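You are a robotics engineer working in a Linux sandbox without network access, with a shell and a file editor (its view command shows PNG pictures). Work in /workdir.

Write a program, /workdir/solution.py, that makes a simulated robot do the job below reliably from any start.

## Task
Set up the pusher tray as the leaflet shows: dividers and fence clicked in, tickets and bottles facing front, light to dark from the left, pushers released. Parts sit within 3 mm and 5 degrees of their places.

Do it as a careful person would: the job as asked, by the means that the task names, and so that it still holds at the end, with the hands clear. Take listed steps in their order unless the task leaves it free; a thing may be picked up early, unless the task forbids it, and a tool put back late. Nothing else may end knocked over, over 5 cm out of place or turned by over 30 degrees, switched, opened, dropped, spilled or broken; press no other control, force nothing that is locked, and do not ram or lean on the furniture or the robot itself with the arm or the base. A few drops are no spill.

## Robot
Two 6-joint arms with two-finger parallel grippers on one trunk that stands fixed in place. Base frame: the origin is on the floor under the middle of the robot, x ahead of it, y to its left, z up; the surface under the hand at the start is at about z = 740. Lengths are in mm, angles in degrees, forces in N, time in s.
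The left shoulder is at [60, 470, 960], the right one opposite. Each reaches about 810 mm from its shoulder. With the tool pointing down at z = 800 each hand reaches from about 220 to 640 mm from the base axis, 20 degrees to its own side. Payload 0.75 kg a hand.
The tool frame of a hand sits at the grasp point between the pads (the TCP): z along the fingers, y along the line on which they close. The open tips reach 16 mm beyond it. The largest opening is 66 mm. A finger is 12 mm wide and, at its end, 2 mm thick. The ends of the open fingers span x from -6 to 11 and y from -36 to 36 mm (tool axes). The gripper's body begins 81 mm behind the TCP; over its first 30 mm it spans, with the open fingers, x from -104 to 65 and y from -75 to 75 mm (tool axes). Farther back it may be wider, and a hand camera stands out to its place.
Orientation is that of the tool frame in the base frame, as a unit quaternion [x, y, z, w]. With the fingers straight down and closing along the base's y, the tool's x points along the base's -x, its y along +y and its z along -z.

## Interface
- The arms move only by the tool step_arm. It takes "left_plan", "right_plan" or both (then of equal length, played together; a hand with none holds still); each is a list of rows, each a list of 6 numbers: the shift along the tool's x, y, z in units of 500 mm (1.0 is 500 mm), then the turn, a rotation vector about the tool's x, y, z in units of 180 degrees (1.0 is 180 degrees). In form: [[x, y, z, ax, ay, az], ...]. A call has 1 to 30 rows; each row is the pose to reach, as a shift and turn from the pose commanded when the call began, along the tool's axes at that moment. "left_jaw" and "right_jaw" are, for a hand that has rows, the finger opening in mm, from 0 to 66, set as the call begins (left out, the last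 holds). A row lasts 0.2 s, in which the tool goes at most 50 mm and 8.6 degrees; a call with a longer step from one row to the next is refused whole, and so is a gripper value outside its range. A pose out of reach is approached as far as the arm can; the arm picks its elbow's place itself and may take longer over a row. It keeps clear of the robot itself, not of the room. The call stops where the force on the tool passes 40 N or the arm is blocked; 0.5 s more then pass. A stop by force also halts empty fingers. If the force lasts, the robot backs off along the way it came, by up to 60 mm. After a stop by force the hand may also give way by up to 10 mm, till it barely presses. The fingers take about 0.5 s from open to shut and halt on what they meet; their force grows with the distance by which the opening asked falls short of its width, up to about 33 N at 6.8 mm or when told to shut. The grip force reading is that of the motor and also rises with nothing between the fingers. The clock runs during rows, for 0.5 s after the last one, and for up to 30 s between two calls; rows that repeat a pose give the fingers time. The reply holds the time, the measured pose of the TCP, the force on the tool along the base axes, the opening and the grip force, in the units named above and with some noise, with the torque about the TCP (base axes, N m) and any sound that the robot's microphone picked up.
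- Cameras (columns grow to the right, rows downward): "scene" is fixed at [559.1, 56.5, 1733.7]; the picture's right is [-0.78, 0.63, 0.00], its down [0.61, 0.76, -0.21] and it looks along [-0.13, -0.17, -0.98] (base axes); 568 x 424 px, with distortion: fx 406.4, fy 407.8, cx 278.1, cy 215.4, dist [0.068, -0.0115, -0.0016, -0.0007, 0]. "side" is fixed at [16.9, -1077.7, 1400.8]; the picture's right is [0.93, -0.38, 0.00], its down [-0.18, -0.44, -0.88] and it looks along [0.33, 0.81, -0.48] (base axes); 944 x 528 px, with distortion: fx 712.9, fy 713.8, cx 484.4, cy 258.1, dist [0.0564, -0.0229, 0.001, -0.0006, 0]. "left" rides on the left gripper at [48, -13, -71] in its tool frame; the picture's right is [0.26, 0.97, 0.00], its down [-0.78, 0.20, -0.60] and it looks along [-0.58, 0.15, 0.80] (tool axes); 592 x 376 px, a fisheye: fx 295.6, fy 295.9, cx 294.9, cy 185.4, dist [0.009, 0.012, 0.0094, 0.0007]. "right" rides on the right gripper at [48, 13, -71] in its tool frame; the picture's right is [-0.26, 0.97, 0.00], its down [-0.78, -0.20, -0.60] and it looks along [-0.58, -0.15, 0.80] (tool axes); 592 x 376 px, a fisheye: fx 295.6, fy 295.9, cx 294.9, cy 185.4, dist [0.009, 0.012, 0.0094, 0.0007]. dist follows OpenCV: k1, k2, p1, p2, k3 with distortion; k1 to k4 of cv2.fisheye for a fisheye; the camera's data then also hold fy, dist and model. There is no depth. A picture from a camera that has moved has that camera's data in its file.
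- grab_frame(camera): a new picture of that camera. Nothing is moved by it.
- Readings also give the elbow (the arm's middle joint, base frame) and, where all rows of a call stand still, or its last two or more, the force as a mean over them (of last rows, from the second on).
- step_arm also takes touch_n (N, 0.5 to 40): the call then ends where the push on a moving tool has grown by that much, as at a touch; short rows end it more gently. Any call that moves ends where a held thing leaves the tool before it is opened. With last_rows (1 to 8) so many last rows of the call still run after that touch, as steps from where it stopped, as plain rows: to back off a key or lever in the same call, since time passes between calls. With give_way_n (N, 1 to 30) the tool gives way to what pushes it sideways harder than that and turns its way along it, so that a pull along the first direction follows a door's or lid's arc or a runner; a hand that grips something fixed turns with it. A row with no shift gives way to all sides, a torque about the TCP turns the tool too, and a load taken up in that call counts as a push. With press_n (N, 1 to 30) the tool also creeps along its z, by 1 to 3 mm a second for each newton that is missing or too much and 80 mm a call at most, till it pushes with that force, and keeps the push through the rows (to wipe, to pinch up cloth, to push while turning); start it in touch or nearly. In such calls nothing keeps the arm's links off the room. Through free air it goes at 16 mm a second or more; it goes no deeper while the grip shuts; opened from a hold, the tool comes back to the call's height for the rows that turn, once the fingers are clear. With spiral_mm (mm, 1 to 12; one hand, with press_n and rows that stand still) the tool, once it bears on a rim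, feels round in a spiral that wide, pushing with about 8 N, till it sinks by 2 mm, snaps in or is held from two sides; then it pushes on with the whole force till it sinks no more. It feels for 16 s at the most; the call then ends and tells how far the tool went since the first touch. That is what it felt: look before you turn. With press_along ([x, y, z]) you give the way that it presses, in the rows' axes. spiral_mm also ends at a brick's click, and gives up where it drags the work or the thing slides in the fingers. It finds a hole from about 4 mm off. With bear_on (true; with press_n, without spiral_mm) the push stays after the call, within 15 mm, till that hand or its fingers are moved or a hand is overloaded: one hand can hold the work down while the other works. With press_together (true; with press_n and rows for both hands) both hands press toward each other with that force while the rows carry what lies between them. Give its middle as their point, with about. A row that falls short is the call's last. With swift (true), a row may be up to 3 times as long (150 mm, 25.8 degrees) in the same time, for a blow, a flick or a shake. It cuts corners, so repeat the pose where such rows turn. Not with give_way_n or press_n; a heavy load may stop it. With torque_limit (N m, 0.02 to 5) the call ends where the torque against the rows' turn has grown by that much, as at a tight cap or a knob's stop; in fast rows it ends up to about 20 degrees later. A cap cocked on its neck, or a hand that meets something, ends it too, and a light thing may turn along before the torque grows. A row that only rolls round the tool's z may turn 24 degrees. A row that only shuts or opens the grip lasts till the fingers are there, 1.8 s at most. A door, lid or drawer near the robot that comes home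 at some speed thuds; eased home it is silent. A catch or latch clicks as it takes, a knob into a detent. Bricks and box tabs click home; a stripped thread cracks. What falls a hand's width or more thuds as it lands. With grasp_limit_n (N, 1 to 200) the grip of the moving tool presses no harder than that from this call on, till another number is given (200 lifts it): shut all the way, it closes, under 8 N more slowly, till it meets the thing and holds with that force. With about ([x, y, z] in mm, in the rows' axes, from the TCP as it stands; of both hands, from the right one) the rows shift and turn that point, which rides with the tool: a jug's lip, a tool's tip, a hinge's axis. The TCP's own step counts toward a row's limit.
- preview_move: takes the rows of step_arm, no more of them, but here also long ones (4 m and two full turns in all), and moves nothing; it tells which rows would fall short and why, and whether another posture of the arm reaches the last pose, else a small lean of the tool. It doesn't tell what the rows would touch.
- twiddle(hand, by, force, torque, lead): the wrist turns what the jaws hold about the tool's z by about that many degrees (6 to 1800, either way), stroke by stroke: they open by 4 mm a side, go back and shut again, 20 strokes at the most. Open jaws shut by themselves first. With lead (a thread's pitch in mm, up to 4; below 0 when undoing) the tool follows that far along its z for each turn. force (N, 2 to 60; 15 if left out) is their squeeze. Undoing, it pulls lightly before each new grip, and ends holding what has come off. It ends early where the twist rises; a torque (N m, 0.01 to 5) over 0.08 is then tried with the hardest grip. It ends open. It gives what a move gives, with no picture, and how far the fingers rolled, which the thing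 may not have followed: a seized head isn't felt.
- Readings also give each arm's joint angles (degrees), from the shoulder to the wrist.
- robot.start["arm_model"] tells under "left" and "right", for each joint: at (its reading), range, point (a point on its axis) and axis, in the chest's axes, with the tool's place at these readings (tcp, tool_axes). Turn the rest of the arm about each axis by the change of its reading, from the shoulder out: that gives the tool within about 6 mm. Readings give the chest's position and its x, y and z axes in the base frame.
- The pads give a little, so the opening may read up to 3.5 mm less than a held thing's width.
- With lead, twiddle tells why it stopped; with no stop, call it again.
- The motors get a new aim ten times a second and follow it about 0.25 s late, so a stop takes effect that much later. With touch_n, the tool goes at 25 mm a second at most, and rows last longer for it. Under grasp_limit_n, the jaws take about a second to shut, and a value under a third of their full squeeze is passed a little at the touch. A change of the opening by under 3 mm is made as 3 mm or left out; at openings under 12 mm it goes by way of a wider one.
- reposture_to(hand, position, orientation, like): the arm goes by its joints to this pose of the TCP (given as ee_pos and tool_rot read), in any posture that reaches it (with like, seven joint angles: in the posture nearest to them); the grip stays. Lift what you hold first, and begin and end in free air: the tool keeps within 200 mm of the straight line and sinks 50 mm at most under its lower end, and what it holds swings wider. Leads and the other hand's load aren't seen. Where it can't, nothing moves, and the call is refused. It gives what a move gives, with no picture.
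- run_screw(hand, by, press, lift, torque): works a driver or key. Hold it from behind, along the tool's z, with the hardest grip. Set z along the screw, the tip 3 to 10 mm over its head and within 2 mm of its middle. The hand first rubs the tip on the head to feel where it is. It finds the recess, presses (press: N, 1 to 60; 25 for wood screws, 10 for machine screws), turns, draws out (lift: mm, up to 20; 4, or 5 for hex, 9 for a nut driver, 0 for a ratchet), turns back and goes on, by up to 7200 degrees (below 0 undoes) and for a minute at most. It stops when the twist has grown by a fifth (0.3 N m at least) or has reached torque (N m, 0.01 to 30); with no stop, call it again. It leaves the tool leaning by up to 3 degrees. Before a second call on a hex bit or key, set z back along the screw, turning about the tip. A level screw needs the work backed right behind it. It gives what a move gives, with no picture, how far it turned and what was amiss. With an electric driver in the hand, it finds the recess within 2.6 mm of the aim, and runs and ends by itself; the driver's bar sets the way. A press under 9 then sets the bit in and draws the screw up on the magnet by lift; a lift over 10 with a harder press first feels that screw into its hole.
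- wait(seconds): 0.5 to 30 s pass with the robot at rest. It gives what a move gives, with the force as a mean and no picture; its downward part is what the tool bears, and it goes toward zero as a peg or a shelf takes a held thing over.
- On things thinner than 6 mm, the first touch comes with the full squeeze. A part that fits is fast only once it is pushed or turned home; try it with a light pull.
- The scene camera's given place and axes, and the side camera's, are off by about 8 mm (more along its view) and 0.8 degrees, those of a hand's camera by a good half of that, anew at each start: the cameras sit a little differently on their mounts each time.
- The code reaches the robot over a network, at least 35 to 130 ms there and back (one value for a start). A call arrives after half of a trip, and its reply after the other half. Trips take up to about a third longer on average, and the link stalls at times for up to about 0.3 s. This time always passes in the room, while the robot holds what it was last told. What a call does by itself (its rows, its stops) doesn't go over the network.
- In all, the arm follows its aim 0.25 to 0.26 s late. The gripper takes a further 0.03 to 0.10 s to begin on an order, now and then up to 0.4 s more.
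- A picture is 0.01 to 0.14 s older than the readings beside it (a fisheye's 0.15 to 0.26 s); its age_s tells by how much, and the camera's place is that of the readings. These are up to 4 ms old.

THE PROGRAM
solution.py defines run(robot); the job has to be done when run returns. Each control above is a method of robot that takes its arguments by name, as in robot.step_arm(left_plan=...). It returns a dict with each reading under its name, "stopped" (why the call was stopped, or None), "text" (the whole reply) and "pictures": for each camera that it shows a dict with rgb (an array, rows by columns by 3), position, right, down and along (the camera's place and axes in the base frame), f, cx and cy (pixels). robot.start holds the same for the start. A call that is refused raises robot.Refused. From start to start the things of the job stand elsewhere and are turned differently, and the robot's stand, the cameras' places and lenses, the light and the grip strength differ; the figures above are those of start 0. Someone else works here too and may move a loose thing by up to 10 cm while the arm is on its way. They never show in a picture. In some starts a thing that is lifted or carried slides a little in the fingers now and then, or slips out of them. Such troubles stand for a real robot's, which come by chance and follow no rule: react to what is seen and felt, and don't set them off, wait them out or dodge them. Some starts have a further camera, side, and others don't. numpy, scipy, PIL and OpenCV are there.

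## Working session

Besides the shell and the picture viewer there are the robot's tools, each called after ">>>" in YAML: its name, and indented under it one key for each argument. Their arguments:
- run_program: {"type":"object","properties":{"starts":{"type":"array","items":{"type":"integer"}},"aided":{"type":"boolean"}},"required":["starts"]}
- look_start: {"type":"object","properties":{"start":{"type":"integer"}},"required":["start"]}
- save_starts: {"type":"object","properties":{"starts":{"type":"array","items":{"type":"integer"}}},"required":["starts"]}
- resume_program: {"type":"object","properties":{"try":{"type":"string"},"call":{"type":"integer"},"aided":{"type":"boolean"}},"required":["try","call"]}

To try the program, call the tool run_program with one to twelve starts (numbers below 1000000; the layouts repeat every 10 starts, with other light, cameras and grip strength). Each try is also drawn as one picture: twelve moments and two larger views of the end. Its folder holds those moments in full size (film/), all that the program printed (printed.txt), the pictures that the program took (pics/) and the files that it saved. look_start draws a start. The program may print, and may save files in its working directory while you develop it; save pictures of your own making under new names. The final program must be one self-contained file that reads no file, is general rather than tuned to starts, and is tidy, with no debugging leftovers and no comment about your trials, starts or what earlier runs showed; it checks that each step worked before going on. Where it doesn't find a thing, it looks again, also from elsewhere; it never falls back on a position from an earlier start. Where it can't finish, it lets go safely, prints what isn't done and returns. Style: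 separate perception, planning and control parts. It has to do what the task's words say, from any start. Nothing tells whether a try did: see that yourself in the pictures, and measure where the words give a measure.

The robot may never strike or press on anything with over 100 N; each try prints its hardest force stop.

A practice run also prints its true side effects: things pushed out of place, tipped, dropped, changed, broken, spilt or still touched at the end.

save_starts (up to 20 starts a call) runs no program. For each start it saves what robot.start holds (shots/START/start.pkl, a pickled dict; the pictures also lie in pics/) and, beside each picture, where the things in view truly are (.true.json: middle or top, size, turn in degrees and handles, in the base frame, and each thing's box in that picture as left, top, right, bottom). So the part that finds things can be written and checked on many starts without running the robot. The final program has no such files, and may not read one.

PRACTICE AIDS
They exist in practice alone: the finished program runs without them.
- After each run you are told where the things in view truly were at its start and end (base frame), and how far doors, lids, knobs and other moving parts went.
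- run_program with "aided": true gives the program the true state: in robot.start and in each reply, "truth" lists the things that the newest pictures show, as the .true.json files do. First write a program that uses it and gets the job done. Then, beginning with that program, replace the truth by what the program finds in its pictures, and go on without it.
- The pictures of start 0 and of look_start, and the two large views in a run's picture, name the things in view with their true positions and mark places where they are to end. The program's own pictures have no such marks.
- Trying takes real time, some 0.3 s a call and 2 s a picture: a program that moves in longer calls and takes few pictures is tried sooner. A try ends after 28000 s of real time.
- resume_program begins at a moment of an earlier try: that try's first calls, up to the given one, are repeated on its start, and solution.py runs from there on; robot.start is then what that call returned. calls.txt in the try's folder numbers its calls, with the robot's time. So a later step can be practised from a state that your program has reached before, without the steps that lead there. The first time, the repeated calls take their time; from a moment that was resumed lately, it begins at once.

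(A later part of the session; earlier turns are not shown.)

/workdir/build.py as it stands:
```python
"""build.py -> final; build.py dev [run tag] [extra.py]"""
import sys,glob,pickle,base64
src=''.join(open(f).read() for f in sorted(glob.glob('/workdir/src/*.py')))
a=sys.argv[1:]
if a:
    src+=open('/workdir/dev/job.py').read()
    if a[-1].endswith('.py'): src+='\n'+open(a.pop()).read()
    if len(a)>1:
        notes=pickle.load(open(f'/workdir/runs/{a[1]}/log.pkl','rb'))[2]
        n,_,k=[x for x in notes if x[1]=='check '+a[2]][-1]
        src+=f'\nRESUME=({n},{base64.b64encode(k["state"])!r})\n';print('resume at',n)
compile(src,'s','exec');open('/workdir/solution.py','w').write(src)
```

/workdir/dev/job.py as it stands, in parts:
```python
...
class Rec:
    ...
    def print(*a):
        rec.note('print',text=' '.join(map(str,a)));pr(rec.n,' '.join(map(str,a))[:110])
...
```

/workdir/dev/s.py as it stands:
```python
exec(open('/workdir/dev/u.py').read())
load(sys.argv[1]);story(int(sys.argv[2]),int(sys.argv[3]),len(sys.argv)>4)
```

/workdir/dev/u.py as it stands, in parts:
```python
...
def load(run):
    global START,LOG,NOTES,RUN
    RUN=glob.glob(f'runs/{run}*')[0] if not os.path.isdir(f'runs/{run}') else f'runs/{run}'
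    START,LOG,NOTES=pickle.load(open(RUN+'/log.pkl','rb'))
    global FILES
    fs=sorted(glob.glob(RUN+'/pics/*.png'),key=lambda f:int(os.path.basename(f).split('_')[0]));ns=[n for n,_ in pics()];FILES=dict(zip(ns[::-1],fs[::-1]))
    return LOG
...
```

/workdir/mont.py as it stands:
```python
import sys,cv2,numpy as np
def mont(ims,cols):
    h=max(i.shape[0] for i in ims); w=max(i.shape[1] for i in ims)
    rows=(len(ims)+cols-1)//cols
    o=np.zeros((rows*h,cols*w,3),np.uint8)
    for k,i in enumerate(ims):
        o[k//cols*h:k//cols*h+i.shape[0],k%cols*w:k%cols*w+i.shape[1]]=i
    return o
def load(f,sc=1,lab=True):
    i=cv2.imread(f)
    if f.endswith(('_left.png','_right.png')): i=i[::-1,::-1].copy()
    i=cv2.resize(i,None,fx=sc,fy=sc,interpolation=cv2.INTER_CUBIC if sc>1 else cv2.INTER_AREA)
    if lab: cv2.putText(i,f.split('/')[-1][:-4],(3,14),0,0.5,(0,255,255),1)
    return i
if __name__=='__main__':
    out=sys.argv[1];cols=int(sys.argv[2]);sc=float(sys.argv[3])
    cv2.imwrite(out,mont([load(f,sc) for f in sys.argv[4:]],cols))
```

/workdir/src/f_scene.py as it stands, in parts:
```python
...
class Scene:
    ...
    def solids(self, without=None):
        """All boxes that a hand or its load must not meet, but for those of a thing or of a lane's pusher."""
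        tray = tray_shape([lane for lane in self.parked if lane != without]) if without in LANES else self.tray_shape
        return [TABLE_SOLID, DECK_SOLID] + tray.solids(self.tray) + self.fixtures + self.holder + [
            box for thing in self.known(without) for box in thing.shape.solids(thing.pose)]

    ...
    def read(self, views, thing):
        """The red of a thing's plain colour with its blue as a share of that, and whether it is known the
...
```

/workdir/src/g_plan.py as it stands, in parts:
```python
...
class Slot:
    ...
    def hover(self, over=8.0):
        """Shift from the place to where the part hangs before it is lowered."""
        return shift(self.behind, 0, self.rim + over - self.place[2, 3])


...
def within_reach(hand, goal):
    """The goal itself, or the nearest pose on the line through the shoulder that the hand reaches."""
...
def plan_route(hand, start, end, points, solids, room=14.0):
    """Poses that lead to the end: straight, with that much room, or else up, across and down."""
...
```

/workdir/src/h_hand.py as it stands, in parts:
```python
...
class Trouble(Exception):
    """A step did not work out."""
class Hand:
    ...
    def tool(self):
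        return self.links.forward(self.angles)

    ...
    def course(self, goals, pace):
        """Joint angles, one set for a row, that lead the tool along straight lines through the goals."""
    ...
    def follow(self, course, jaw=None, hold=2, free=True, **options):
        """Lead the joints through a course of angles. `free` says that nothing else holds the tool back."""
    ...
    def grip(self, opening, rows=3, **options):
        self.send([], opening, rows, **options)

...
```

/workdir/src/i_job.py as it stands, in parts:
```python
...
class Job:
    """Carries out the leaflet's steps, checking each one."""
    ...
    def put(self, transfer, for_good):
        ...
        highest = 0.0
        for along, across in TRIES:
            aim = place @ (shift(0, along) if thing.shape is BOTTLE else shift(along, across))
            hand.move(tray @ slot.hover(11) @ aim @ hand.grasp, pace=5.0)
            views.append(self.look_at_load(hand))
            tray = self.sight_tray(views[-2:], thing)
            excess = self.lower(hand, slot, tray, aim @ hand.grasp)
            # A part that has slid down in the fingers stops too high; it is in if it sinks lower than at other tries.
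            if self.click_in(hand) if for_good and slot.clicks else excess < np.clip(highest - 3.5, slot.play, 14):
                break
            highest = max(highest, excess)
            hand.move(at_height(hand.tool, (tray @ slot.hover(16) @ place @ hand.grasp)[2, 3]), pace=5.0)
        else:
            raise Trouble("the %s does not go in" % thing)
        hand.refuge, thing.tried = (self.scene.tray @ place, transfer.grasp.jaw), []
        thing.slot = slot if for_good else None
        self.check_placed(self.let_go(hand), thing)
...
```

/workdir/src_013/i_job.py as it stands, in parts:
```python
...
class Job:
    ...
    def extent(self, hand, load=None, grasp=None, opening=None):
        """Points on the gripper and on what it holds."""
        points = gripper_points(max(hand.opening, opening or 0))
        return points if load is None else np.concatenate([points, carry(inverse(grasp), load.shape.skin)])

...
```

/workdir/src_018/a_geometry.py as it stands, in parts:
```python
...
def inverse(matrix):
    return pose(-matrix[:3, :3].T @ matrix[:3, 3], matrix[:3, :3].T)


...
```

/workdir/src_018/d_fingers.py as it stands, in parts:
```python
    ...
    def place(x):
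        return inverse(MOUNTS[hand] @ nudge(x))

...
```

View /workdir/runs/020_start108/film.png

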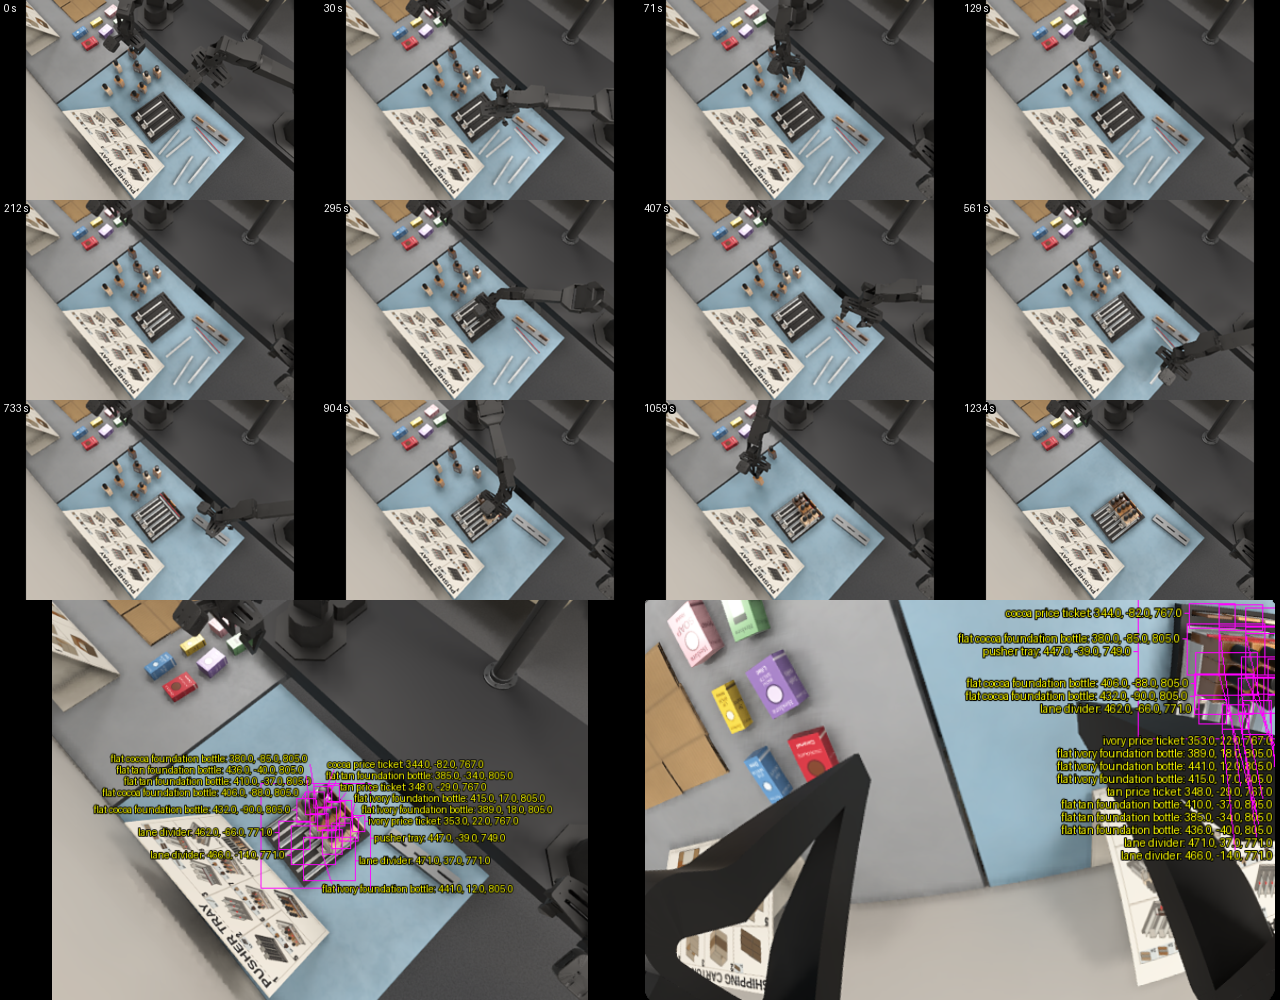

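```bash
cd /workdir && cat > dev/n19.py <<'X'
exec(open('/workdir/dev/u.py').read())
for r in sorted(glob.glob('runs/01[3-9]_*')+glob.glob('runs/02*_*')):
    try: load(os.path.basename(r))
    except Exception: continue
    for n,name,k,d in LOG:
        if name=='step_arm' and d['stopped'] and 'left the tool' in d['stopped']:
            p=[x for x in NOTES if x[1]=='pick' and x[0]<=n][-1];s=p[2]['side']
            g=[x for x in LOG if x[0]<n and ('close_on' in x[3]['stack'] or 'grip' in x[3]['stack'])][-1]
            print(r[5:],n,p[2]['thing'],(np.array(d[s+'_ee_pos'])-g[3][s+'_ee_pos']).round(),'dt',round(d['time_s']-g[3]['time_s'],1),d['stack'][2:5],d.get('heard',''),d[s+'_gripper_width'])
X
python3 dev/n19.py; python3 dev/s.py 020_start103 322 362 m | cut -c1-200 | grep -v "^[0-9]*  *tray"
```

```text
013_start45 500 tan bottle [ 0. -1. 26.] dt 2.3 ['follow', 'move', 'w']  0.0
013_start48 380 tan bottle [ 0.  0. 94.] dt 4.8 ['follow', 'move', 'w']  0.0
015_start53 517 tan bottle [ 1. -1. 88.] dt 4.2 ['move', 'w', 'travel']  0.0
018_start65 592 ivory bottle [-1. -3. 85.] dt 4.5 ['move', 'w', 'travel']  0.0
020_start103 331 ivory bottle [-0.  1. 25.] dt 2.1 ['move', 'w', 'pick']  0.0
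020_start103 357 ivory bottle [ 0.  0. 26.] dt 1.9 ['move', 'w', 'pick']  0.0
020_start103 538 ivory bottle [-0. -0. 25.] dt 2.2 ['move', 'w', 'pick']  0.0
020_start106 515 tan bottle [ 1.  0. 26.] dt 1.8 ['move', 'w', 'pick']  0.0
322 ['follow', 'move'] 329.5 399.8 1060.3 miss -0.5 -0.2 0.3 F 0.2 -0.3 -4.2 w 66.1  
323 ['follow', 'move'] 297.2 -233.7 907.0 miss -2.2 1.4 -1.0 F 0.7 0.1 2.9 w 66.1  
324    bottle measure 0.99/113 | d 1.7 0.0 -0.3 0.0 0.0 0.2 | err 
325 ['grip', 'pick'] 297.3 -234.1 906.8  F 1.2 -0.1 3.0 w 52.1  
326 ['follow', 'move'] 354.6 -221.0 866.7 miss 0.1 0.9 0.0 F -5.4 -4.0 1.1 w 52.1  
327    bottle measure 0.96/224 | d 0.1 0.0 -0.2 0.1 0.0 0.4 | err 
328 ['follow', 'move'] 353.8 -221.7 853.5 miss -0.9 0.4 -1.0 F 0.6 1.7 2.8 w 33.9  
329 ['follow', 'move'] 354.5 -222.5 833.1 miss -0.2 -0.4 0.6 F 0.3 1.1 3.4 w 33.9  
330 ['grip', 'close_on'] 354.8 -222.7 833.0  F -0.1 0.7 4.8 w 21.0  
331 ['follow', 'move'] 354.4 -221.8 858.1  F 0.0 0.2 -5.5 w 0.0  stopped in row 6 (right hand): the held thing left the tool; the commanded pose is now the measured one
331 PRINT Trouble: the right arm was stopped: stopped in row 6 (right hand): the held thing left the tool; the commanded pose is now the measured one
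332 ['grip', 'free_hand'] 354.4 -221.8 858.1  F -0.6 -0.4 0.3 w 8.1  
333 ['follow', 'move'] 357.4 -219.7 895.0 miss 3.0 2.1 6.9 F 0.5 0.2 -5.0 w 8.1  
334 ['follow', 'move'] 357.6 -219.5 895.3 miss 0.2 0.2 0.3 F 0.1 0.1 -5.3 w 8.1  
335 ['follow', 'move'] 331.3 -400.5 1065.6 miss 1.3 -0.5 5.6 F 0.3 0.5 -3.6 w 66.1  
337 ['follow', 'move'] 311.5 -273.2 944.9 miss -0.7 1.2 -1.8 F 0.6 0.1 3.4 w 66.1  
339 ['follow', 'move'] 342.7 -217.8 899.0 miss 1.1 2.0 0.4 F -3.2 -4.1 1.1 w 66.1  
341 ['follow', 'move'] 335.4 -334.0 921.5 miss 0.4 0.8 -0.4 F 5.8 2.6 -0.2 w 66.1  
343 ['follow', 'move'] 243.3 -284.9 912.2 miss -0.0 0.3 0.4 F 5.1 3.4 -0.4 w 66.1  
345 ['follow', 'move'] 227.5 -243.7 909.7 miss -0.8 -0.4 -2.1 F -1.2 -5.8 -0.3 w 66.1  
346    bottle find_again 0.64/526 | d 1.8 0.3 1.3 -0.5 0.2 -5.9 | err 
346    bottle find_again 0.21/200 | d -0.3 -0.3 -1.7 -0.8 -1.5 1.8 | err 
346    bottle find_again 0.13/516 | d -3.2 -3.5 1.1 -1.9 4.6 -0.4 | err 
346    bottle find_again 0.14/260 | d 2.2 2.6 -1.2 2.1 -0.3 0.9 | err 
346    bottle find_again 0.18/478 | d -1.5 -5.3 0.2 -5.5 1.9 0.4 | err 
346    bottle find_again 0.14/308 | d 3.0 -2.1 0.4 0.6 -0.1 -0.3 | err 
346    bottle find_again 0.13/271 | d -2.1 0.2 -3.8 1.8 -4.2 -1.5 | err 
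346    bottle find_again 0.09/245 | d 1.5 -2.3 0.4 -2.8 -0.9 -0.8 | err 
346    bottle find_again 0.16/225 | d 3.0 2.6 1.2 1.1 -0.8 0.1 | err 
346    bottle find_again 0.09/197 | d 1.4 -1.6 -0.5 -0.6 -1.8 0.1 | err 
346    bottle find_again 0.11/169 | d 1.5 -3.2 0.6 -4.2 0.4 -0.5 | err 
346    bottle find_again 0.10/227 | d -0.8 0.3 0.4 -0.2 -3.1 -0.8 | err 
346    bottle find_again 0.21/131 | d 2.7 4.2 -3.2 4.2 -1.5 -0.2 | err 
346    bottle find_again 0.12/249 | d -1.5 1.9 -0.3 0.8 0.9 0.1 | err 
346    bottle find_again 0.14/144 | d -2.6 1.8 -0.0 2.5 0.8 2.5 | err 
346    bottle find_again 0.10/252 | d 1.8 1.7 -4.4 3.0 -1.8 -0.1 | err 
346 PRINT find ivory bottle (array([ 353., -222.,  788.]), 0, 6)
347 ['follow', 'move'] 257.8 -245.7 868.0 miss 0.9 -0.1 -1.1 F -3.4 -4.6 1.3 w 66.1  
348    bottle measure 0.87/113 | d 1.1 0.1 -0.1 0.2 0.0 -0.4 | err 
348 PICK right ivory bottle -> ivory bottle 1 p15 h-0 353.9 -221.9 741.2
349 ['follow', 'move'] 289.2 -228.8 909.3 miss -0.1 -0.3 0.1 F -4.8 -4.4 -0.3 w 66.1  
350    bottle measure 1.00/112 | d -0.3 -0.3 -0.8 0.2 -0.1 0.0 | err 
351 ['grip', 'pick'] 289.3 -228.5 909.5  F -3.4 -3.6 0.5 w 52.1  
352 ['follow', 'move'] 352.6 -222.4 868.3 miss -0.9 0.4 0.9 F -5.2 -4.7 0.4 w 52.1  
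353    bottle measure 0.95/212 | d -0.6 -0.2 0.4 -0.1 -0.2 -0.4 | err 
354 ['follow', 'move'] 352.3 -222.9 856.0 miss -0.4 -0.1 0.2 F 1.6 0.0 3.7 w 33.9  
355 ['follow', 'move'] 352.3 -223.0 832.8 miss -0.4 -0.2 -1.0 F 0.9 0.5 3.3 w 33.9  
356 ['grip', 'close_on'] 352.2 -223.0 832.6  F 1.2 1.7 6.0 w 20.7  
357 ['follow', 'move'] 352.3 -222.7 858.0  F -0.2 0.2 -5.8 w 0.0  stopped in row 6 (right hand): the held thing left the tool; the commanded pose is now the measured one
357 PRINT Trouble: the right arm was stopped: stopped in row 6 (right hand): the held thing left the tool; the commanded pose is now the measured one
358 ['grip', 'free_hand'] 352.3 -222.7 858.0  F -0.7 -0.4 0.2 w 8.1  
359 ['follow', 'move'] 355.9 -220.3 893.7 miss 3.6 2.4 5.7 F -0.0 0.2 -5.2 w 8.1  
360 ['follow', 'move'] 356.6 -219.8 894.6 miss 0.7 0.4 0.8 F -1.2 -0.5 -3.9 w 8.1  
361 ['follow', 'move'] 330.6 -400.9 1064.3 miss 0.6 -0.9 4.3 F 0.6 0.5 -3.9 w 65.8  
```

```bash
cd /workdir && sed -i 's/np.clip(highest - 3.5, slot.play, 14)/np.clip(highest - 3, slot.play, 14)/' src/i_job.py && cat > dev/drops2.py <<'X'

DEV_TROUBLES=14
_pick=Job.pick;_count={};_plan={}
def _dropping(J,t):
    _pick(J,t);h=t.hand;k=t.thing.shape.name;S=J.scene
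    if not _plan:
        _plan['rng']=rng=np.random.default_rng(int(abs(J.robot.start['left_ee_pos'][0])*10)+int(abs(J.robot.start['right_ee_pos'][2])*10)+SEED)
        for kind,n,tot in KINDS:
            for i in rng.choice(tot,n,replace=False): _plan[kind,int(i)+1]=rng.uniform(*PART)
    if not t.thing.stands or t.slot is None: return
    _count[k]=_count.get(k,0)+1
    if (k,_count[k]) not in _plan: return
    end=within_reach(h,S.tray@t.slot.hover(30)@t.place@h.grasp)
    route=plan_route(h,h.tool,end,extent(h),S.solids(h.load))
    c=h.course(route,22.0);m=max(1,int(round(len(c)*_plan[k,_count[k]])))
    h.follow(c[:m]);print('DROP',t.thing,(h.tool@inverse(h.grasp))[:3,3].round(),'in tray',(inverse(S.tray)@h.tool@inverse(h.grasp))[:3,3].round())
    h.load=None;h.grip(min(h.opening+12,66));h.grip(0.);h.load=t.thing
    raise Trouble('made-up slip')
Job.pick=_dropping
X
(cat dev/drops2.py; echo "SEED=1;KINDS=[('bottle',3,10)];PART=(0.15,1.0)") > dev/x7.py; python3 build.py dev dev/x7.py
```

```text
(no output)
```

>>> run_program:
  starts: [110,111,113,114,115,116,117,118]
  aided: true

```text
start 110: the program ran to its end; ended at 1226 s after 641 calls; force stops 0; side effects: none; picture: runs/021_start110/film.png
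truly, at the start (base frame, mm): pusher tray middle [392.0, -78.0, 749.0], turned -89.0 degrees; ivory price ticket middle [304.0, 185.0, 766.0], turned -102.0 degrees; flat ivory foundation bottle middle [321.0, -239.0, 787.0], turned -73.0 degrees; flat ivory foundation bottle middle [421.0, -391.0, 787.0], turned -77.0 degrees; flat ivory foundation bottle middle [468.0, -303.0, 787.0], turned -112.0 degrees; tan price ticket middle [290.0, 117.0, 766.0], turned -102.0 degrees; flat tan foundation bottle middle [315.0, -303.0, 787.0], turned -100.0 degrees; flat tan foundation bottle middle [377.0, -241.0, 787.0], turned -86.0 degrees; flat tan foundation bottle middle [591.0, -313.0, 787.0], turned -78.0 degrees; cocoa price ticket middle [319.0, 254.0, 766.0], turned -102.0 degrees; flat cocoa foundation bottle middle [332.0, -377.0, 787.0], turned -74.0 degrees; flat cocoa foundation bottle middle [380.0, -310.0, 787.0], turned -77.0 degrees; flat cocoa foundation bottle middle [554.0, -189.0, 787.0], turned -91.0 degrees; lane divider middle [514.0, 277.0, 759.0], turned -67.0 degrees; lane divider middle [507.0, 207.0, 759.0], turned -84.0 degrees; lane divider middle [492.0, 149.0, 759.0], turned -95.0 degrees
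truly, at the end (base frame, mm): pusher tray middle [392.0, -78.0, 749.0], turned -89.0 degrees; ivory price ticket middle [293.0, -27.0, 767.0], turned -89.0 degrees; flat ivory foundation bottle middle [329.0, -29.0, 805.0], turned -89.0 degrees; flat ivory foundation bottle middle [435.0, -129.0, 798.0], turned -89.0 degrees; flat ivory foundation bottle middle [359.0, -26.0, 805.0], turned -90.0 degrees; tan price ticket middle [293.0, -80.0, 767.0], turned -89.0 degrees; flat tan foundation bottle middle [331.0, -79.0, 805.0], turned -89.0 degrees; flat tan foundation bottle middle [321.0, -238.0, 787.0], turned -31.0 degrees; flat tan foundation bottle middle [359.0, -79.0, 805.0], turned -90.0 degrees; cocoa price ticket middle [294.0, -132.0, 767.0], turned -89.0 degrees; flat cocoa foundation bottle middle [396.0, -131.0, 798.0], turned -89.0 degrees; flat cocoa foundation bottle middle [393.0, -368.0, 753.0], turned 145.0 degrees; flat cocoa foundation bottle middle [357.0, -132.0, 800.0], turned -89.0 degrees; lane divider middle [408.0, 0.0, 771.0], turned -89.0 degrees; lane divider middle [409.0, -52.0, 771.0], turned -89.0 degrees; lane divider middle [410.0, -104.0, 771.0], turned -89.0 degrees
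358 DROP tan bottle [ 373. -175.  835.] in tray [ -31. -104.   95.]
360 Trouble: made-up slip
373 find tan bottle (array([ 376., -240.,  764.]), 90, -14)
384 find cocoa bottle (array([ 398., -331.,  786.]), 0, 31)
422 DROP cocoa bottle [ 383. -270.  829.] in tray [ -24. -198.   89.]
424 Trouble: made-up slip
437 find cocoa bottle (array([ 464., -391.,  787.]), 0, -50)
476 DROP ivory bottle [ 451. -216.  801.] in tray [  45. -147.   61.]
478 Trouble: made-up slip
490 find ivory bottle (array([ 451., -216.,  788.]), 0, -13)
572 Trouble: the ivory bottle is not where it was
585 find ivory bottle (array([ 408., -362.,  753.]), 90, -25)
624 Trouble: the right arm fell short
627 Trouble: the right hand is held back
629 Trouble: the right hand is held back
631 Trouble: the right hand is held back
633 Trouble: the right hand is held back
635 Trouble: the right hand is held back
636 Trouble: the right hand is held back
637 Trouble: the right hand is held back
638 Trouble: the right hand is held back
639 Trouble: the right hand is held back
640 Trouble: the right hand is held back
641 The hand is not clear: the right hand is held back
641 Not done: ivory bottle 3, tan bottle 3, release of 3 pushers
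calls 641 cpu 275

start 111: the program ran to its end; ended at 1405 s after 836 calls; force stops 0; side effects: none; picture: runs/021_start111/film.png
truly, at the start (base frame, mm): pusher tray middle [400.0, -94.0, 749.0], turned -91.0 degrees; ivory price ticket middle [275.0, 124.0, 766.0], turned -89.0 degrees; flat ivory foundation bottle middle [328.0, -238.0, 787.0], turned -90.0 degrees; flat ivory foundation bottle middle [414.0, -375.0, 787.0], turned -122.0 degrees; flat ivory foundation bottle middle [469.0, -305.0, 787.0], turned -82.0 degrees; tan price ticket middle [276.0, 54.0, 766.0], turned -89.0 degrees; flat tan foundation bottle middle [270.0, -233.0, 787.0], turned -82.0 degrees; flat tan foundation bottle middle [401.0, -229.0, 787.0], turned -79.0 degrees; flat tan foundation bottle middle [514.0, -396.0, 787.0], turned -90.0 degrees; cocoa price ticket middle [274.0, 194.0, 766.0], turned -89.0 degrees; flat cocoa foundation bottle middle [326.0, -333.0, 787.0], turned -106.0 degrees; flat cocoa foundation bottle middle [385.0, -299.0, 787.0], turned -80.0 degrees; flat cocoa foundation bottle middle [518.0, -233.0, 787.0], turned -83.0 degrees; lane divider middle [542.0, 259.0, 759.0], turned -88.0 degrees; lane divider middle [597.0, 192.0, 759.0], turned -96.0 degrees; lane divider middle [547.0, 145.0, 759.0], turned -92.0 degrees
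truly, at the end (base frame, mm): pusher tray middle [400.0, -94.0, 749.0], turned -91.0 degrees; ivory price ticket middle [302.0, -39.0, 767.0], turned -91.0 degrees; flat ivory foundation bottle middle [339.0, -41.0, 805.0], turned -91.0 degrees; flat ivory foundation bottle middle [391.0, -43.0, 805.0], turned -91.0 degrees; flat ivory foundation bottle middle [365.0, -40.0, 805.0], turned -91.0 degrees; tan price ticket middle [301.0, -92.0, 767.0], turned -91.0 degrees; flat tan foundation bottle middle [364.0, -95.0, 805.0], turned -91.0 degrees; flat tan foundation bottle middle [338.0, -94.0, 805.0], turned -91.0 degrees; flat tan foundation bottle middle [390.0, -95.0, 805.0], turned -91.0 degrees; cocoa price ticket middle [301.0, -144.0, 767.0], turned -91.0 degrees; flat cocoa foundation bottle middle [389.0, -147.0, 805.0], turned -91.0 degrees; flat cocoa foundation bottle middle [337.0, -145.0, 805.0], turned -91.0 degrees; flat cocoa foundation bottle middle [363.0, -145.0, 805.0], turned -91.0 degrees; lane divider middle [419.0, -16.0, 771.0], turned -91.0 degrees; lane divider middle [418.0, -68.0, 771.0], turned -91.0 degrees; lane divider middle [417.0, -120.0, 771.0], turned -91.0 degrees
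171 high divider 1 7.4
201 high divider 1 8.0
202 Trouble: the divider does not go in
537 DROP cocoa bottle [ 379. -301.  813.] in tray [ -12. -206.   73.]
539 Trouble: made-up slip
551 find cocoa bottle (array([ 380., -302.,  787.]), 0, 10)
640 DROP cocoa bottle [ 496. -223.  835.] in tray [ 102. -125.   95.]
642 Trouble: made-up slip
654 find cocoa bottle (array([ 495., -222.,  787.]), 0, 5)
692 DROP ivory bottle [ 408. -251.  796.] in tray [  14. -155.   56.]
694 Trouble: made-up slip
707 find ivory bottle (array([ 408., -250.,  787.]), 0, -22)
calls 836 cpu 211

start 113: the program ran to its end; ended at 2676 s after 962 calls; force stops 0; side effects: none; picture: runs/021_start113/film.png
truly, at the start (base frame, mm): pusher tray middle [394.0, -65.0, 749.0], turned -100.0 degrees; ivory price ticket middle [291.0, 188.0, 766.0], turned -102.0 degrees; flat ivory foundation bottle middle [347.0, -225.0, 787.0], turned -86.0 degrees; flat ivory foundation bottle middle [443.0, -378.0, 787.0], turned -77.0 degrees; flat ivory foundation bottle middle [473.0, -309.0, 787.0], turned -88.0 degrees; tan price ticket middle [276.0, 120.0, 766.0], turned -102.0 degrees; flat tan foundation bottle middle [325.0, -305.0, 787.0], turned -84.0 degrees; flat tan foundation bottle middle [432.0, -238.0, 787.0], turned -86.0 degrees; flat tan foundation bottle middle [585.0, -370.0, 787.0], turned -76.0 degrees; cocoa price ticket middle [305.0, 257.0, 766.0], turned -102.0 degrees; flat cocoa foundation bottle middle [281.0, -333.0, 787.0], turned -90.0 degrees; flat cocoa foundation bottle middle [373.0, -350.0, 787.0], turned -96.0 degrees; flat cocoa foundation bottle middle [516.0, -225.0, 787.0], turned -78.0 degrees; lane divider middle [427.0, 309.0, 759.0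], turned -89.0 degrees; lane divider middle [504.0, 236.0, 759.0], turned -99.0 degrees; lane divider middle [494.0, 154.0, 759.0], turned -89.0 degrees
truly, at the end (base frame, mm): pusher tray middle [394.0, -66.0, 749.0], turned -100.0 degrees; ivory price ticket middle [306.0, 3.0, 767.0], turned -100.0 degrees; flat ivory foundation bottle middle [345.0, -3.0, 805.0], turned -99.0 degrees; flat ivory foundation bottle middle [400.0, -48.0, 813.0], turned -100.0 degrees; flat ivory foundation bottle middle [371.0, -10.0, 805.0], turned -100.0 degrees; tan price ticket middle [297.0, -49.0, 767.0], turned -100.0 degrees; flat tan foundation bottle middle [334.0, -55.0, 805.0], turned -100.0 degrees; flat tan foundation bottle middle [485.0, -239.0, 765.0], turned -90.0 degrees; flat tan foundation bottle middle [361.0, -61.0, 805.0], turned -100.0 degrees; cocoa price ticket middle [288.0, -99.0, 767.0], turned -100.0 degrees; flat cocoa foundation bottle middle [325.0, -106.0, 805.0], turned -101.0 degrees; flat cocoa foundation bottle middle [351.0, -112.0, 805.0], turned -101.0 degrees; flat cocoa foundation bottle middle [551.0, -197.0, 753.0], turned -49.0 degrees; lane divider middle [425.0, 8.0, 771.0], turned -100.0 degrees; lane divider middle [416.0, -43.0, 771.0], turned -100.0 degrees; lane divider middle [407.0, -94.0, 771.0], turned -100.0 degrees
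356 DROP tan bottle [ 436. -237.  830.] in tray [  66. -165.   90.]
358 Trouble: made-up slip
371 find tan bottle LOST
382 find tan bottle LOST
393 find tan bottle (array([ 491., -237.,  762.]), 84, 13)
421 Trouble: the cocoa bottle is not where it was
434 find cocoa bottle (array([ 557., -194.,  753.]), 91, -68)
495 DROP tan bottle [ 594. -367.  836.] in tray [ 244. -265.   96.]
497 Trouble: made-up slip
509 find tan bottle (array([ 593., -366.,  787.]), 0, 14)
573 DROP ivory bottle [416. -78. 815.] in tray [ 19. -12.  75.]
575 Trouble: made-up slip
588 find ivory bottle LOST
599 find ivory bottle LOST
610 find ivory bottle LOST
610 Trouble: the ivory bottle cannot be found
623 find ivory bottle LOST
634 find ivory bottle LOST
645 find ivory bottle LOST
645 Trouble: the ivory bottle cannot be found
658 find ivory bottle LOST
669 find ivory bottle LOST
680 find ivory bottle LOST
680 Trouble: the ivory bottle cannot be found
693 find ivory bottle LOST
704 find ivory bottle LOST
715 find ivory bottle LOST
715 Trouble: the ivory bottle cannot be found
728 find ivory bottle LOST
739 find ivory bottle LOST
750 find ivory bottle LOST
750 Trouble: the ivory bottle cannot be found
763 find ivory bottle LOST
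774 find ivory bottle LOST
785 find ivory bottle LOST
785 Trouble: the ivory bottle cannot be found
798 find ivory bottle LOST
809 find ivory bottle LOST
820 find ivory bottle LOST
820 Trouble: the ivory bottle cannot be found
833 find ivory bottle LOST
844 find ivory bottle LOST
855 find ivory bottle LOST
855 Trouble: the ivory bottle cannot be found
868 find ivory bottle LOST
879 find ivory bottle LOST
890 find ivory bottle LOST
890 Trouble: the ivory bottle cannot be found
903 find ivory bottle LOST
914 find ivory bottle LOST
925 find ivory bottle LOST
925 Trouble: the ivory bottle cannot be found
938 find ivory bottle LOST
949 find ivory bottle LOST
960 find ivory bottle LOST
960 Trouble: the ivory bottle cannot be found
962 Not done: ivory bottle 3, tan bottle 3, cocoa bottle 3, release of 3 pushers
calls 962 cpu 1507

start 114: the program ran to its end; ended at 1297 s after 760 calls; force stops 0; side effects: none; picture: runs/021_start114/film.png
truly, at the start (base frame, mm): pusher tray middle [384.0, -68.0, 749.0], turned -79.0 degrees; ivory price ticket middle [301.0, 195.0, 766.0], turned -107.0 degrees; flat ivory foundation bottle middle [347.0, -238.0, 787.0], turned -78.0 degrees; flat ivory foundation bottle middle [422.0, -378.0, 787.0], turned -70.0 degrees; flat ivory foundation bottle middle [503.0, -308.0, 787.0], turned -68.0 degrees; tan price ticket middle [280.0, 129.0, 766.0], turned -107.0 degrees; flat tan foundation bottle middle [321.0, -319.0, 787.0], turned -89.0 degrees; flat tan foundation bottle middle [446.0, -242.0, 787.0], turned -71.0 degrees; flat tan foundation bottle middle [541.0, -413.0, 787.0], turned -75.0 degrees; cocoa price ticket middle [321.0, 262.0, 766.0], turned -107.0 degrees; flat cocoa foundation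 bottle middle [289.0, -403.0, 787.0], turned -110.0 degrees; flat cocoa foundation bottle middle [383.0, -307.0, 787.0], turned -81.0 degrees; flat cocoa foundation bottle middle [508.0, -244.0, 787.0], turned -93.0 degrees; lane divider middle [552.0, 285.0, 759.0], turned -101.0 degrees; lane divider middle [569.0, 211.0, 759.0], turned -73.0 degrees; lane divider middle [522.0, 138.0, 759.0], turned -87.0 degrees
truly, at the end (base frame, mm): pusher tray middle [384.0, -68.0, 749.0], turned -79.0 degrees; ivory price ticket middle [277.0, -35.0, 767.0], turned -79.0 degrees; flat ivory foundation bottle middle [312.0, -27.0, 805.0], turned -79.0 degrees; flat ivory foundation bottle middle [363.0, -17.0, 805.0], turned -79.0 degrees; flat ivory foundation bottle middle [338.0, -22.0, 805.0], turned -79.0 degrees; tan price ticket middle [286.0, -85.0, 767.0], turned -79.0 degrees; flat tan foundation bottle middle [348.0, -76.0, 805.0], turned -79.0 degrees; flat tan foundation bottle middle [323.0, -80.0, 805.0], turned -79.0 degrees; flat tan foundation bottle middle [374.0, -70.0, 805.0], turned -79.0 degrees; cocoa price ticket middle [296.0, -137.0, 767.0], turned -79.0 degrees; flat cocoa foundation bottle middle [384.0, -122.0, 805.0], turned -79.0 degrees; flat cocoa foundation bottle middle [332.0, -131.0, 805.0], turned -79.0 degrees; flat cocoa foundation bottle middle [358.0, -127.0, 805.0], turned -79.0 degrees; lane divider middle [386.0, 12.0, 771.0], turned -79.0 degrees; lane divider middle [396.0, -39.0, 771.0], turned -80.0 degrees; lane divider middle [405.0, -90.0, 771.0], turned -79.0 degrees
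439 DROP cocoa bottle [ 364. -205.  833.] in tray [ -47. -134.   93.]
441 Trouble: made-up slip
453 find cocoa bottle (array([ 363., -203.,  788.]), 0, 10)
543 DROP cocoa bottle [ 480. -211.  833.] in tray [  65. -163.   93.]
545 Trouble: made-up slip
557 find cocoa bottle (array([ 479., -211.,  787.]), 0, 0)
621 DROP tan bottle [ 543. -406.  833.] in tray [  88. -367.   93.]
623 Trouble: made-up slip
636 find tan bottle (array([ 526., -347.,  762.]), 90, 16)
calls 760 cpu 197

start 115: the program ran to its end; ended at 1731 s after 941 calls; force stops 0; side effects: none; picture: runs/021_start115/film.png
truly, at the start (base frame, mm): pusher tray middle [406.0, -64.0, 749.0], turned -82.0 degrees; ivory price ticket middle [316.0, 162.0, 766.0], turned -97.0 degrees; flat ivory foundation bottle middle [333.0, -217.0, 787.0], turned -59.0 degrees; flat ivory foundation bottle middle [435.0, -412.0, 787.0], turned -80.0 degrees; flat ivory foundation bottle middle [473.0, -318.0, 787.0], turned -81.0 degrees; tan price ticket middle [308.0, 93.0, 766.0], turned -97.0 degrees; flat tan foundation bottle middle [347.0, -315.0, 787.0], turned -121.0 degrees; flat tan foundation bottle middle [430.0, -217.0, 787.0], turned -91.0 degrees; flat tan foundation bottle middle [494.0, -390.0, 787.0], turned -73.0 degrees; cocoa price ticket middle [324.0, 232.0, 766.0], turned -97.0 degrees; flat cocoa foundation bottle middle [276.0, -282.0, 787.0], turned -82.0 degrees; flat cocoa foundation bottle middle [408.0, -342.0, 787.0], turned -80.0 degrees; flat cocoa foundation bottle middle [484.0, -213.0, 787.0], turned -92.0 degrees; lane divider middle [561.0, 278.0, 759.0], turned -67.0 degrees; lane divider middle [542.0, 199.0, 759.0], turned -91.0 degrees;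 lane divider middle [540.0, 149.0, 759.0], turned -89.0 degrees
truly, at the end (base frame, mm): pusher tray middle [406.0, -64.0, 749.0], turned -82.0 degrees; ivory price ticket middle [301.0, -26.0, 767.0], turned -82.0 degrees; flat ivory foundation bottle middle [337.0, -21.0, 805.0], turned -82.0 degrees; flat ivory foundation bottle middle [389.0, -12.0, 805.0], turned -82.0 degrees; flat ivory foundation bottle middle [363.0, -17.0, 805.0], turned -82.0 degrees; tan price ticket middle [308.0, -77.0, 767.0], turned -82.0 degrees; flat tan foundation bottle middle [370.0, -68.0, 805.0], turned -82.0 degrees; flat tan foundation bottle middle [344.0, -73.0, 805.0], turned -82.0 degrees; flat tan foundation bottle middle [396.0, -66.0, 805.0], turned -82.0 degrees; cocoa price ticket middle [315.0, -129.0, 767.0], turned -82.0 degrees; flat cocoa foundation bottle middle [351.0, -124.0, 805.0], turned -82.0 degrees; flat cocoa foundation bottle middle [377.0, -121.0, 805.0], turned -82.0 degrees; flat cocoa foundation bottle middle [403.0, -118.0, 805.0], turned -82.0 degrees; lane divider middle [412.0, 16.0, 771.0], turned -82.0 degrees; lane divider middle [419.0, -36.0, 771.0], turned -82.0 degrees; lane divider middle [427.0, -87.0, 771.0], turned -82.0 degrees
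200 Trouble: the divider does not go in
541 Trouble: the right arm was stopped: stopped in row 5 (right hand): the held thing left the tool; the commanded
557 find cocoa bottle (array([ 486., -209.,  787.]), 0, -6)
569 DROP cocoa bottle [ 415. -157.  830.] in tray [ -5. -98.  90.]
571 Trouble: made-up slip
584 find cocoa bottle LOST
595 find cocoa bottle LOST
606 find cocoa bottle (array([ 293., -226.,  763.]), 90, 39)
642 DROP ivory bottle [ 439. -212.  800.] in tray [  10. -155.   60.]
644 Trouble: made-up slip
657 find ivory bottle (array([ 439., -212.,  788.]), 0, 10)
772 DROP tan bottle [ 486. -367.  832.] in tray [  35. -315.   92.]
774 Trouble: made-up slip
787 find tan bottle (array([ 486., -366.,  788.]), 0, 17)
845 Trouble: the right arm was stopped: stopped in row 6 (right hand): the held thing left the tool; the commanded
861 find cocoa bottle (array([ 333., -213.,  787.]), 0, 82)
calls 941 cpu 359

start 116: the program ran to its end; ended at 1971 s after 728 calls; force stops 0; side effects: none; picture: runs/021_start116/film.png
truly, at the start (base frame, mm): pusher tray middle [372.0, -61.0, 749.0], turned -99.0 degrees; ivory price ticket middle [258.0, 217.0, 766.0], turned -89.0 degrees; flat ivory foundation bottle middle [343.0, -220.0, 787.0], turned -63.0 degrees; flat ivory foundation bottle middle [423.0, -405.0, 787.0], turned -73.0 degrees; flat ivory foundation bottle middle [574.0, -331.0, 787.0], turned -111.0 degrees; tan price ticket middle [259.0, 147.0, 766.0], turned -89.0 degrees; flat tan foundation bottle middle [277.0, -334.0, 787.0], turned -115.0 degrees; flat tan foundation bottle middle [438.0, -231.0, 787.0], turned -87.0 degrees; flat tan foundation bottle middle [513.0, -381.0, 787.0], turned -121.0 degrees; cocoa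 price ticket middle [257.0, 287.0, 766.0], turned -89.0 degrees; flat cocoa foundation bottle middle [298.0, -415.0, 787.0], turned -99.0 degrees; flat cocoa foundation bottle middle [357.0, -298.0, 787.0], turned -73.0 degrees; flat cocoa foundation bottle middle [526.0, -232.0, 787.0], turned -129.0 degrees; lane divider middle [594.0, 273.0, 759.0], turned -67.0 degrees; lane divider middle [545.0, 205.0, 759.0], turned -90.0 degrees; lane divider middle [468.0, 149.0, 759.0], turned -87.0 degrees
truly, at the end (base frame, mm): pusher tray middle [372.0, -61.0, 749.0], turned -99.0 degrees; ivory price ticket middle [258.0, 217.0, 766.0], turned -89.0 degrees; flat ivory foundation bottle middle [343.0, -220.0, 787.0], turned -63.0 degrees; flat ivory foundation bottle middle [423.0, -405.0, 787.0], turned -73.0 degrees; flat ivory foundation bottle middle [574.0, -331.0, 787.0], turned -111.0 degrees; tan price ticket middle [259.0, 147.0, 766.0], turned -89.0 degrees; flat tan foundation bottle middle [277.0, -334.0, 787.0], turned -115.0 degrees; flat tan foundation bottle middle [438.0, -231.0, 787.0], turned -87.0 degrees; flat tan foundation bottle middle [513.0, -381.0, 787.0], turned -121.0 degrees; cocoa price ticket middle [257.0, 287.0, 766.0], turned -89.0 degrees; flat cocoa foundation bottle middle [298.0, -415.0, 787.0], turned -99.0 degrees; flat cocoa foundation bottle middle [357.0, -298.0, 787.0], turned -73.0 degrees; flat cocoa foundation bottle middle [526.0, -232.0, 787.0], turned -129.0 degrees; lane divider middle [594.0, 273.0, 759.0], turned -67.0 degrees; lane divider middle [545.0, 205.0, 759.0], turned -90.0 degrees; lane divider middle [468.0, 149.0, 759.0], turned -87.0 degrees
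96 Trouble: not all parts were made out: bottle, bottle, bottle
141 Trouble: not all parts were made out: bottle, bottle, bottle
186 Trouble: not all parts were made out: bottle, bottle, bottle
231 Trouble: not all parts were made out: bottle, bottle, bottle
276 Trouble: not all parts were made out: bottle, bottle, bottle
321 Trouble: not all parts were made out: bottle, bottle, bottle
366 Trouble: not all parts were made out: bottle, bottle, bottle
411 Trouble: not all parts were made out: bottle, bottle, bottle
456 Trouble: not all parts were made out: bottle, bottle, bottle
501 Trouble: not all parts were made out: bottle, bottle, bottle
546 Trouble: not all parts were made out: bottle, bottle, bottle
591 Trouble: not all parts were made out: bottle, bottle, bottle
636 Trouble: not all parts were made out: bottle, bottle, bottle
681 Trouble: not all parts were made out: bottle, bottle, bottle
726 Trouble: not all parts were made out: bottle, bottle, bottle
728 Not done: divider 4, divider 3, divider 2, divider 1, fence, cocoa ticket, tan ticket, ivory ticket, ivory bot
calls 728 cpu 3231

start 117: the program ran to its end; ended at 2649 s after 937 calls; force stops 0; side effects: none; picture: runs/021_start117/film.png
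truly, at the start (base frame, mm): pusher tray middle [469.0, -83.0, 749.0], turned -98.0 degrees; ivory price ticket middle [340.0, 211.0, 766.0], turned -80.0 degrees; flat ivory foundation bottle middle [301.0, -232.0, 787.0], turned -56.0 degrees; flat ivory foundation bottle middle [470.0, -401.0, 787.0], turned -74.0 degrees; flat ivory foundation bottle middle [564.0, -319.0, 787.0], turned -68.0 degrees; tan price ticket middle [352.0, 142.0, 766.0], turned -80.0 degrees; flat tan foundation bottle middle [367.0, -247.0, 787.0], turned -73.0 degrees; flat tan foundation bottle middle [445.0, -233.0, 787.0], turned -61.0 degrees; flat tan foundation bottle middle [558.0, -398.0, 787.0], turned -93.0 degrees; cocoa price ticket middle [328.0, 280.0, 766.0], turned -80.0 degrees; flat cocoa foundation bottle middle [360.0, -375.0, 787.0], turned -70.0 degrees; flat cocoa foundation bottle middle [491.0, -310.0, 787.0], turned -91.0 degrees; flat cocoa foundation bottle middle [501.0, -235.0, 787.0], turned -87.0 degrees; lane divider middle [564.0, 285.0, 759.0], turned -69.0 degrees; lane divider middle [573.0, 223.0, 759.0], turned -95.0 degrees; lane divider middle [504.0, 61.0, 759.0], turned -80.0 degrees
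truly, at the end (base frame, mm): pusher tray middle [469.0, -83.0, 749.0], turned -98.0 degrees; ivory price ticket middle [379.0, -18.0, 767.0], turned -98.0 degrees; flat ivory foundation bottle middle [417.0, -21.0, 805.0], turned -98.0 degrees; flat ivory foundation bottle middle [470.0, -401.0, 787.0], turned -74.0 degrees; flat ivory foundation bottle middle [443.0, -25.0, 805.0], turned -98.0 degrees; tan price ticket middle [370.0, -69.0, 767.0], turned -98.0 degrees; flat tan foundation bottle middle [485.0, -70.0, 800.0], turned 172.0 degrees; flat tan foundation bottle middle [408.0, -75.0, 805.0], turned -98.0 degrees; flat tan foundation bottle middle [558.0, -398.0, 787.0], turned -93.0 degrees; cocoa price ticket middle [364.0, -121.0, 767.0], turned -98.0 degrees; flat cocoa foundation bottle middle [360.0, -375.0, 787.0], turned -70.0 degrees; flat cocoa foundation bottle middle [491.0, -310.0, 787.0], turned -91.0 degrees; flat cocoa foundation bottle middle [401.0, -125.0, 805.0], turned -98.0 degrees; lane divider middle [497.0, -9.0, 771.0], turned -98.0 degrees; lane divider middle [490.0, -60.0, 771.0], turned -98.0 degrees; lane divider middle [475.0, -163.0, 771.0], turned -98.0 degrees
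379 DROP tan bottle [ 432. -236.  800.] in tray [  -2. -153.   60.]
381 Trouble: made-up slip
394 find tan bottle (array([ 433., -237.,  786.]), 0, 28)
483 DROP tan bottle [442. -83. 842.] in tray [-17.  -0. 102.]
485 Trouble: made-up slip
498 find tan bottle LOST
509 find tan bottle LOST
520 find tan bottle LOST
520 Trouble: the tan bottle cannot be found
533 find tan bottle (array([441., -83., 804.]), 0, -10)
548 DROP tan bottle [439. -85. 853.] in tray [-19.  -3. 113.]
550 Trouble: made-up slip
563 find tan bottle LOST
574 find tan bottle LOST
585 find tan bottle LOST
585 Trouble: the tan bottle cannot be found
598 find tan bottle LOST
609 find tan bottle LOST
620 find tan bottle LOST
620 Trouble: the tan bottle cannot be found
633 find tan bottle LOST
644 find tan bottle LOST
655 find tan bottle LOST
655 Trouble: the tan bottle cannot be found
668 find tan bottle LOST
679 find tan bottle LOST
690 find tan bottle LOST
690 Trouble: the tan bottle cannot be found
703 find tan bottle LOST
714 find tan bottle LOST
725 find tan bottle LOST
725 Trouble: the tan bottle cannot be found
738 find tan bottle LOST
749 find tan bottle LOST
760 find tan bottle LOST
760 Trouble: the tan bottle cannot be found
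773 find tan bottle LOST
784 find tan bottle LOST
795 find tan bottle LOST
795 Trouble: the tan bottle cannot be found
808 find tan bottle LOST
819 find tan bottle LOST
830 find tan bottle LOST
830 Trouble: the tan bottle cannot be found
843 find tan bottle LOST
854 find tan bottle LOST
865 find tan bottle LOST
865 Trouble: the tan bottle cannot be found
878 find tan bottle LOST
889 find tan bottle LOST
900 find tan bottle LOST
900 Trouble: the tan bottle cannot be found
913 find tan bottle LOST
924 find tan bottle LOST
935 find tan bottle LOST
935 Trouble: the tan bottle cannot be found
937 Not done: tan bottle 2, cocoa bottle 2, ivory bottle 3, tan bottle 3, cocoa bottle 3, release of 3 pushers
calls 937 cpu 1549

start 118: the program ran to its end; ended at 2763 s after 896 calls; force stops 0; side effects: none; picture: runs/021_start118/film.png
truly, at the start (base frame, mm): pusher tray middle [447.0, -39.0, 749.0], turned -95.0 degrees; ivory price ticket middle [298.0, 194.0, 766.0], turned -83.0 degrees; flat ivory foundation bottle middle [345.0, -237.0, 787.0], turned -97.0 degrees; flat ivory foundation bottle middle [420.0, -399.0, 787.0], turned -93.0 degrees; flat ivory foundation bottle middle [549.0, -327.0, 787.0], turned -87.0 degrees; tan price ticket middle [307.0, 124.0, 766.0], turned -83.0 degrees; flat tan foundation bottle middle [282.0, -222.0, 787.0], turned -90.0 degrees; flat tan foundation bottle middle [405.0, -206.0, 787.0], turned -73.0 degrees; flat tan foundation bottle middle [472.0, -320.0, 787.0], turned -71.0 degrees; cocoa price ticket middle [290.0, 263.0, 766.0], turned -83.0 degrees; flat cocoa foundation bottle middle [302.0, -410.0, 787.0], turned -83.0 degrees; flat cocoa foundation bottle middle [341.0, -318.0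, 787.0], turned -68.0 degrees; flat cocoa foundation bottle middle [464.0, -195.0, 787.0], turned -66.0 degrees; lane divider middle [480.0, 287.0, 759.0], turned -86.0 degrees; lane divider middle [537.0, 236.0, 759.0], turned -80.0 degrees; lane divider middle [476.0, 145.0, 759.0], turned -95.0 degrees
truly, at the end (base frame, mm): pusher tray middle [447.0, -38.0, 749.0], turned -95.0 degrees; ivory price ticket middle [353.0, 23.0, 767.0], turned -95.0 degrees; flat ivory foundation bottle middle [391.0, 18.0, 805.0], turned -95.0 degrees; flat ivory foundation bottle middle [420.0, -399.0, 787.0], turned -93.0 degrees; flat ivory foundation bottle middle [549.0, -327.0, 787.0], turned -87.0 degrees; tan price ticket middle [348.0, -29.0, 767.0], turned -95.0 degrees; flat tan foundation bottle middle [282.0, -222.0, 787.0], turned -90.0 degrees; flat tan foundation bottle middle [385.0, -31.0, 805.0], turned -96.0 degrees; flat tan foundation bottle middle [472.0, -320.0, 787.0], turned -71.0 degrees; cocoa price ticket middle [342.0, -82.0, 767.0], turned -95.0 degrees; flat cocoa foundation bottle middle [302.0, -410.0, 787.0], turned -83.0 degrees; flat cocoa foundation bottle middle [341.0, -318.0, 787.0], turned -68.0 degrees; flat cocoa foundation bottle middle [425.0, -73.0, 800.0], turned -5.0 degrees; lane divider middle [471.0, 38.0, 771.0], turned -96.0 degrees; lane divider middle [466.0, -14.0, 771.0], turned -95.0 degrees; lane divider middle [461.0, -66.0, 771.0], turned -95.0 degrees
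409 DROP cocoa bottle [ 407. -105.  831.] in tray [-38. -66.  91.]
411 Trouble: made-up slip
423 find cocoa bottle LOST
434 find cocoa bottle LOST
445 find cocoa bottle LOST
445 Trouble: the cocoa bottle cannot be found
457 find cocoa bottle LOST
468 find cocoa bottle LOST
479 find cocoa bottle LOST
479 Trouble: the cocoa bottle cannot be found
491 find cocoa bottle LOST
502 find cocoa bottle LOST
513 find cocoa bottle LOST
513 Trouble: the cocoa bottle cannot be found
525 find cocoa bottle LOST
536 find cocoa bottle LOST
547 find cocoa bottle LOST
547 Trouble: the cocoa bottle cannot be found
559 find cocoa bottle LOST
570 find cocoa bottle LOST
581 find cocoa bottle LOST
581 Trouble: the cocoa bottle cannot be found
593 find cocoa bottle LOST
604 find cocoa bottle LOST
615 find cocoa bottle LOST
615 Trouble: the cocoa bottle cannot be found
627 find cocoa bottle LOST
638 find cocoa bottle LOST
649 find cocoa bottle LOST
649 Trouble: the cocoa bottle cannot be found
661 find cocoa bottle LOST
672 find cocoa bottle LOST
683 find cocoa bottle LOST
683 Trouble: the cocoa bottle cannot be found
695 find cocoa bottle LOST
706 find cocoa bottle LOST
717 find cocoa bottle LOST
717 Trouble: the cocoa bottle cannot be found
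729 find cocoa bottle LOST
740 find cocoa bottle LOST
751 find cocoa bottle LOST
751 Trouble: the cocoa bottle cannot be found
763 find cocoa bottle LOST
774 find cocoa bottle LOST
785 find cocoa bottle LOST
785 Trouble: the cocoa bottle cannot be found
797 find cocoa bottle LOST
808 find cocoa bottle LOST
819 find cocoa bottle (array([431., -80., 803.]), 0, 84)
821 Trouble: the cocoa bottle is not where it was
837 find cocoa bottle LOST
848 find cocoa bottle LOST
859 find cocoa bottle LOST
859 Trouble: the cocoa bottle cannot be found
872 find cocoa bottle LOST
883 find cocoa bottle LOST
894 find cocoa bottle LOST
894 Trouble: the cocoa bottle cannot be found
896 Not done: cocoa bottle 1, ivory bottle 2, tan bottle 2, cocoa bottle 2, ivory bottle 3, tan bottle 3, cocoa bo
calls 896 cpu 1685
```

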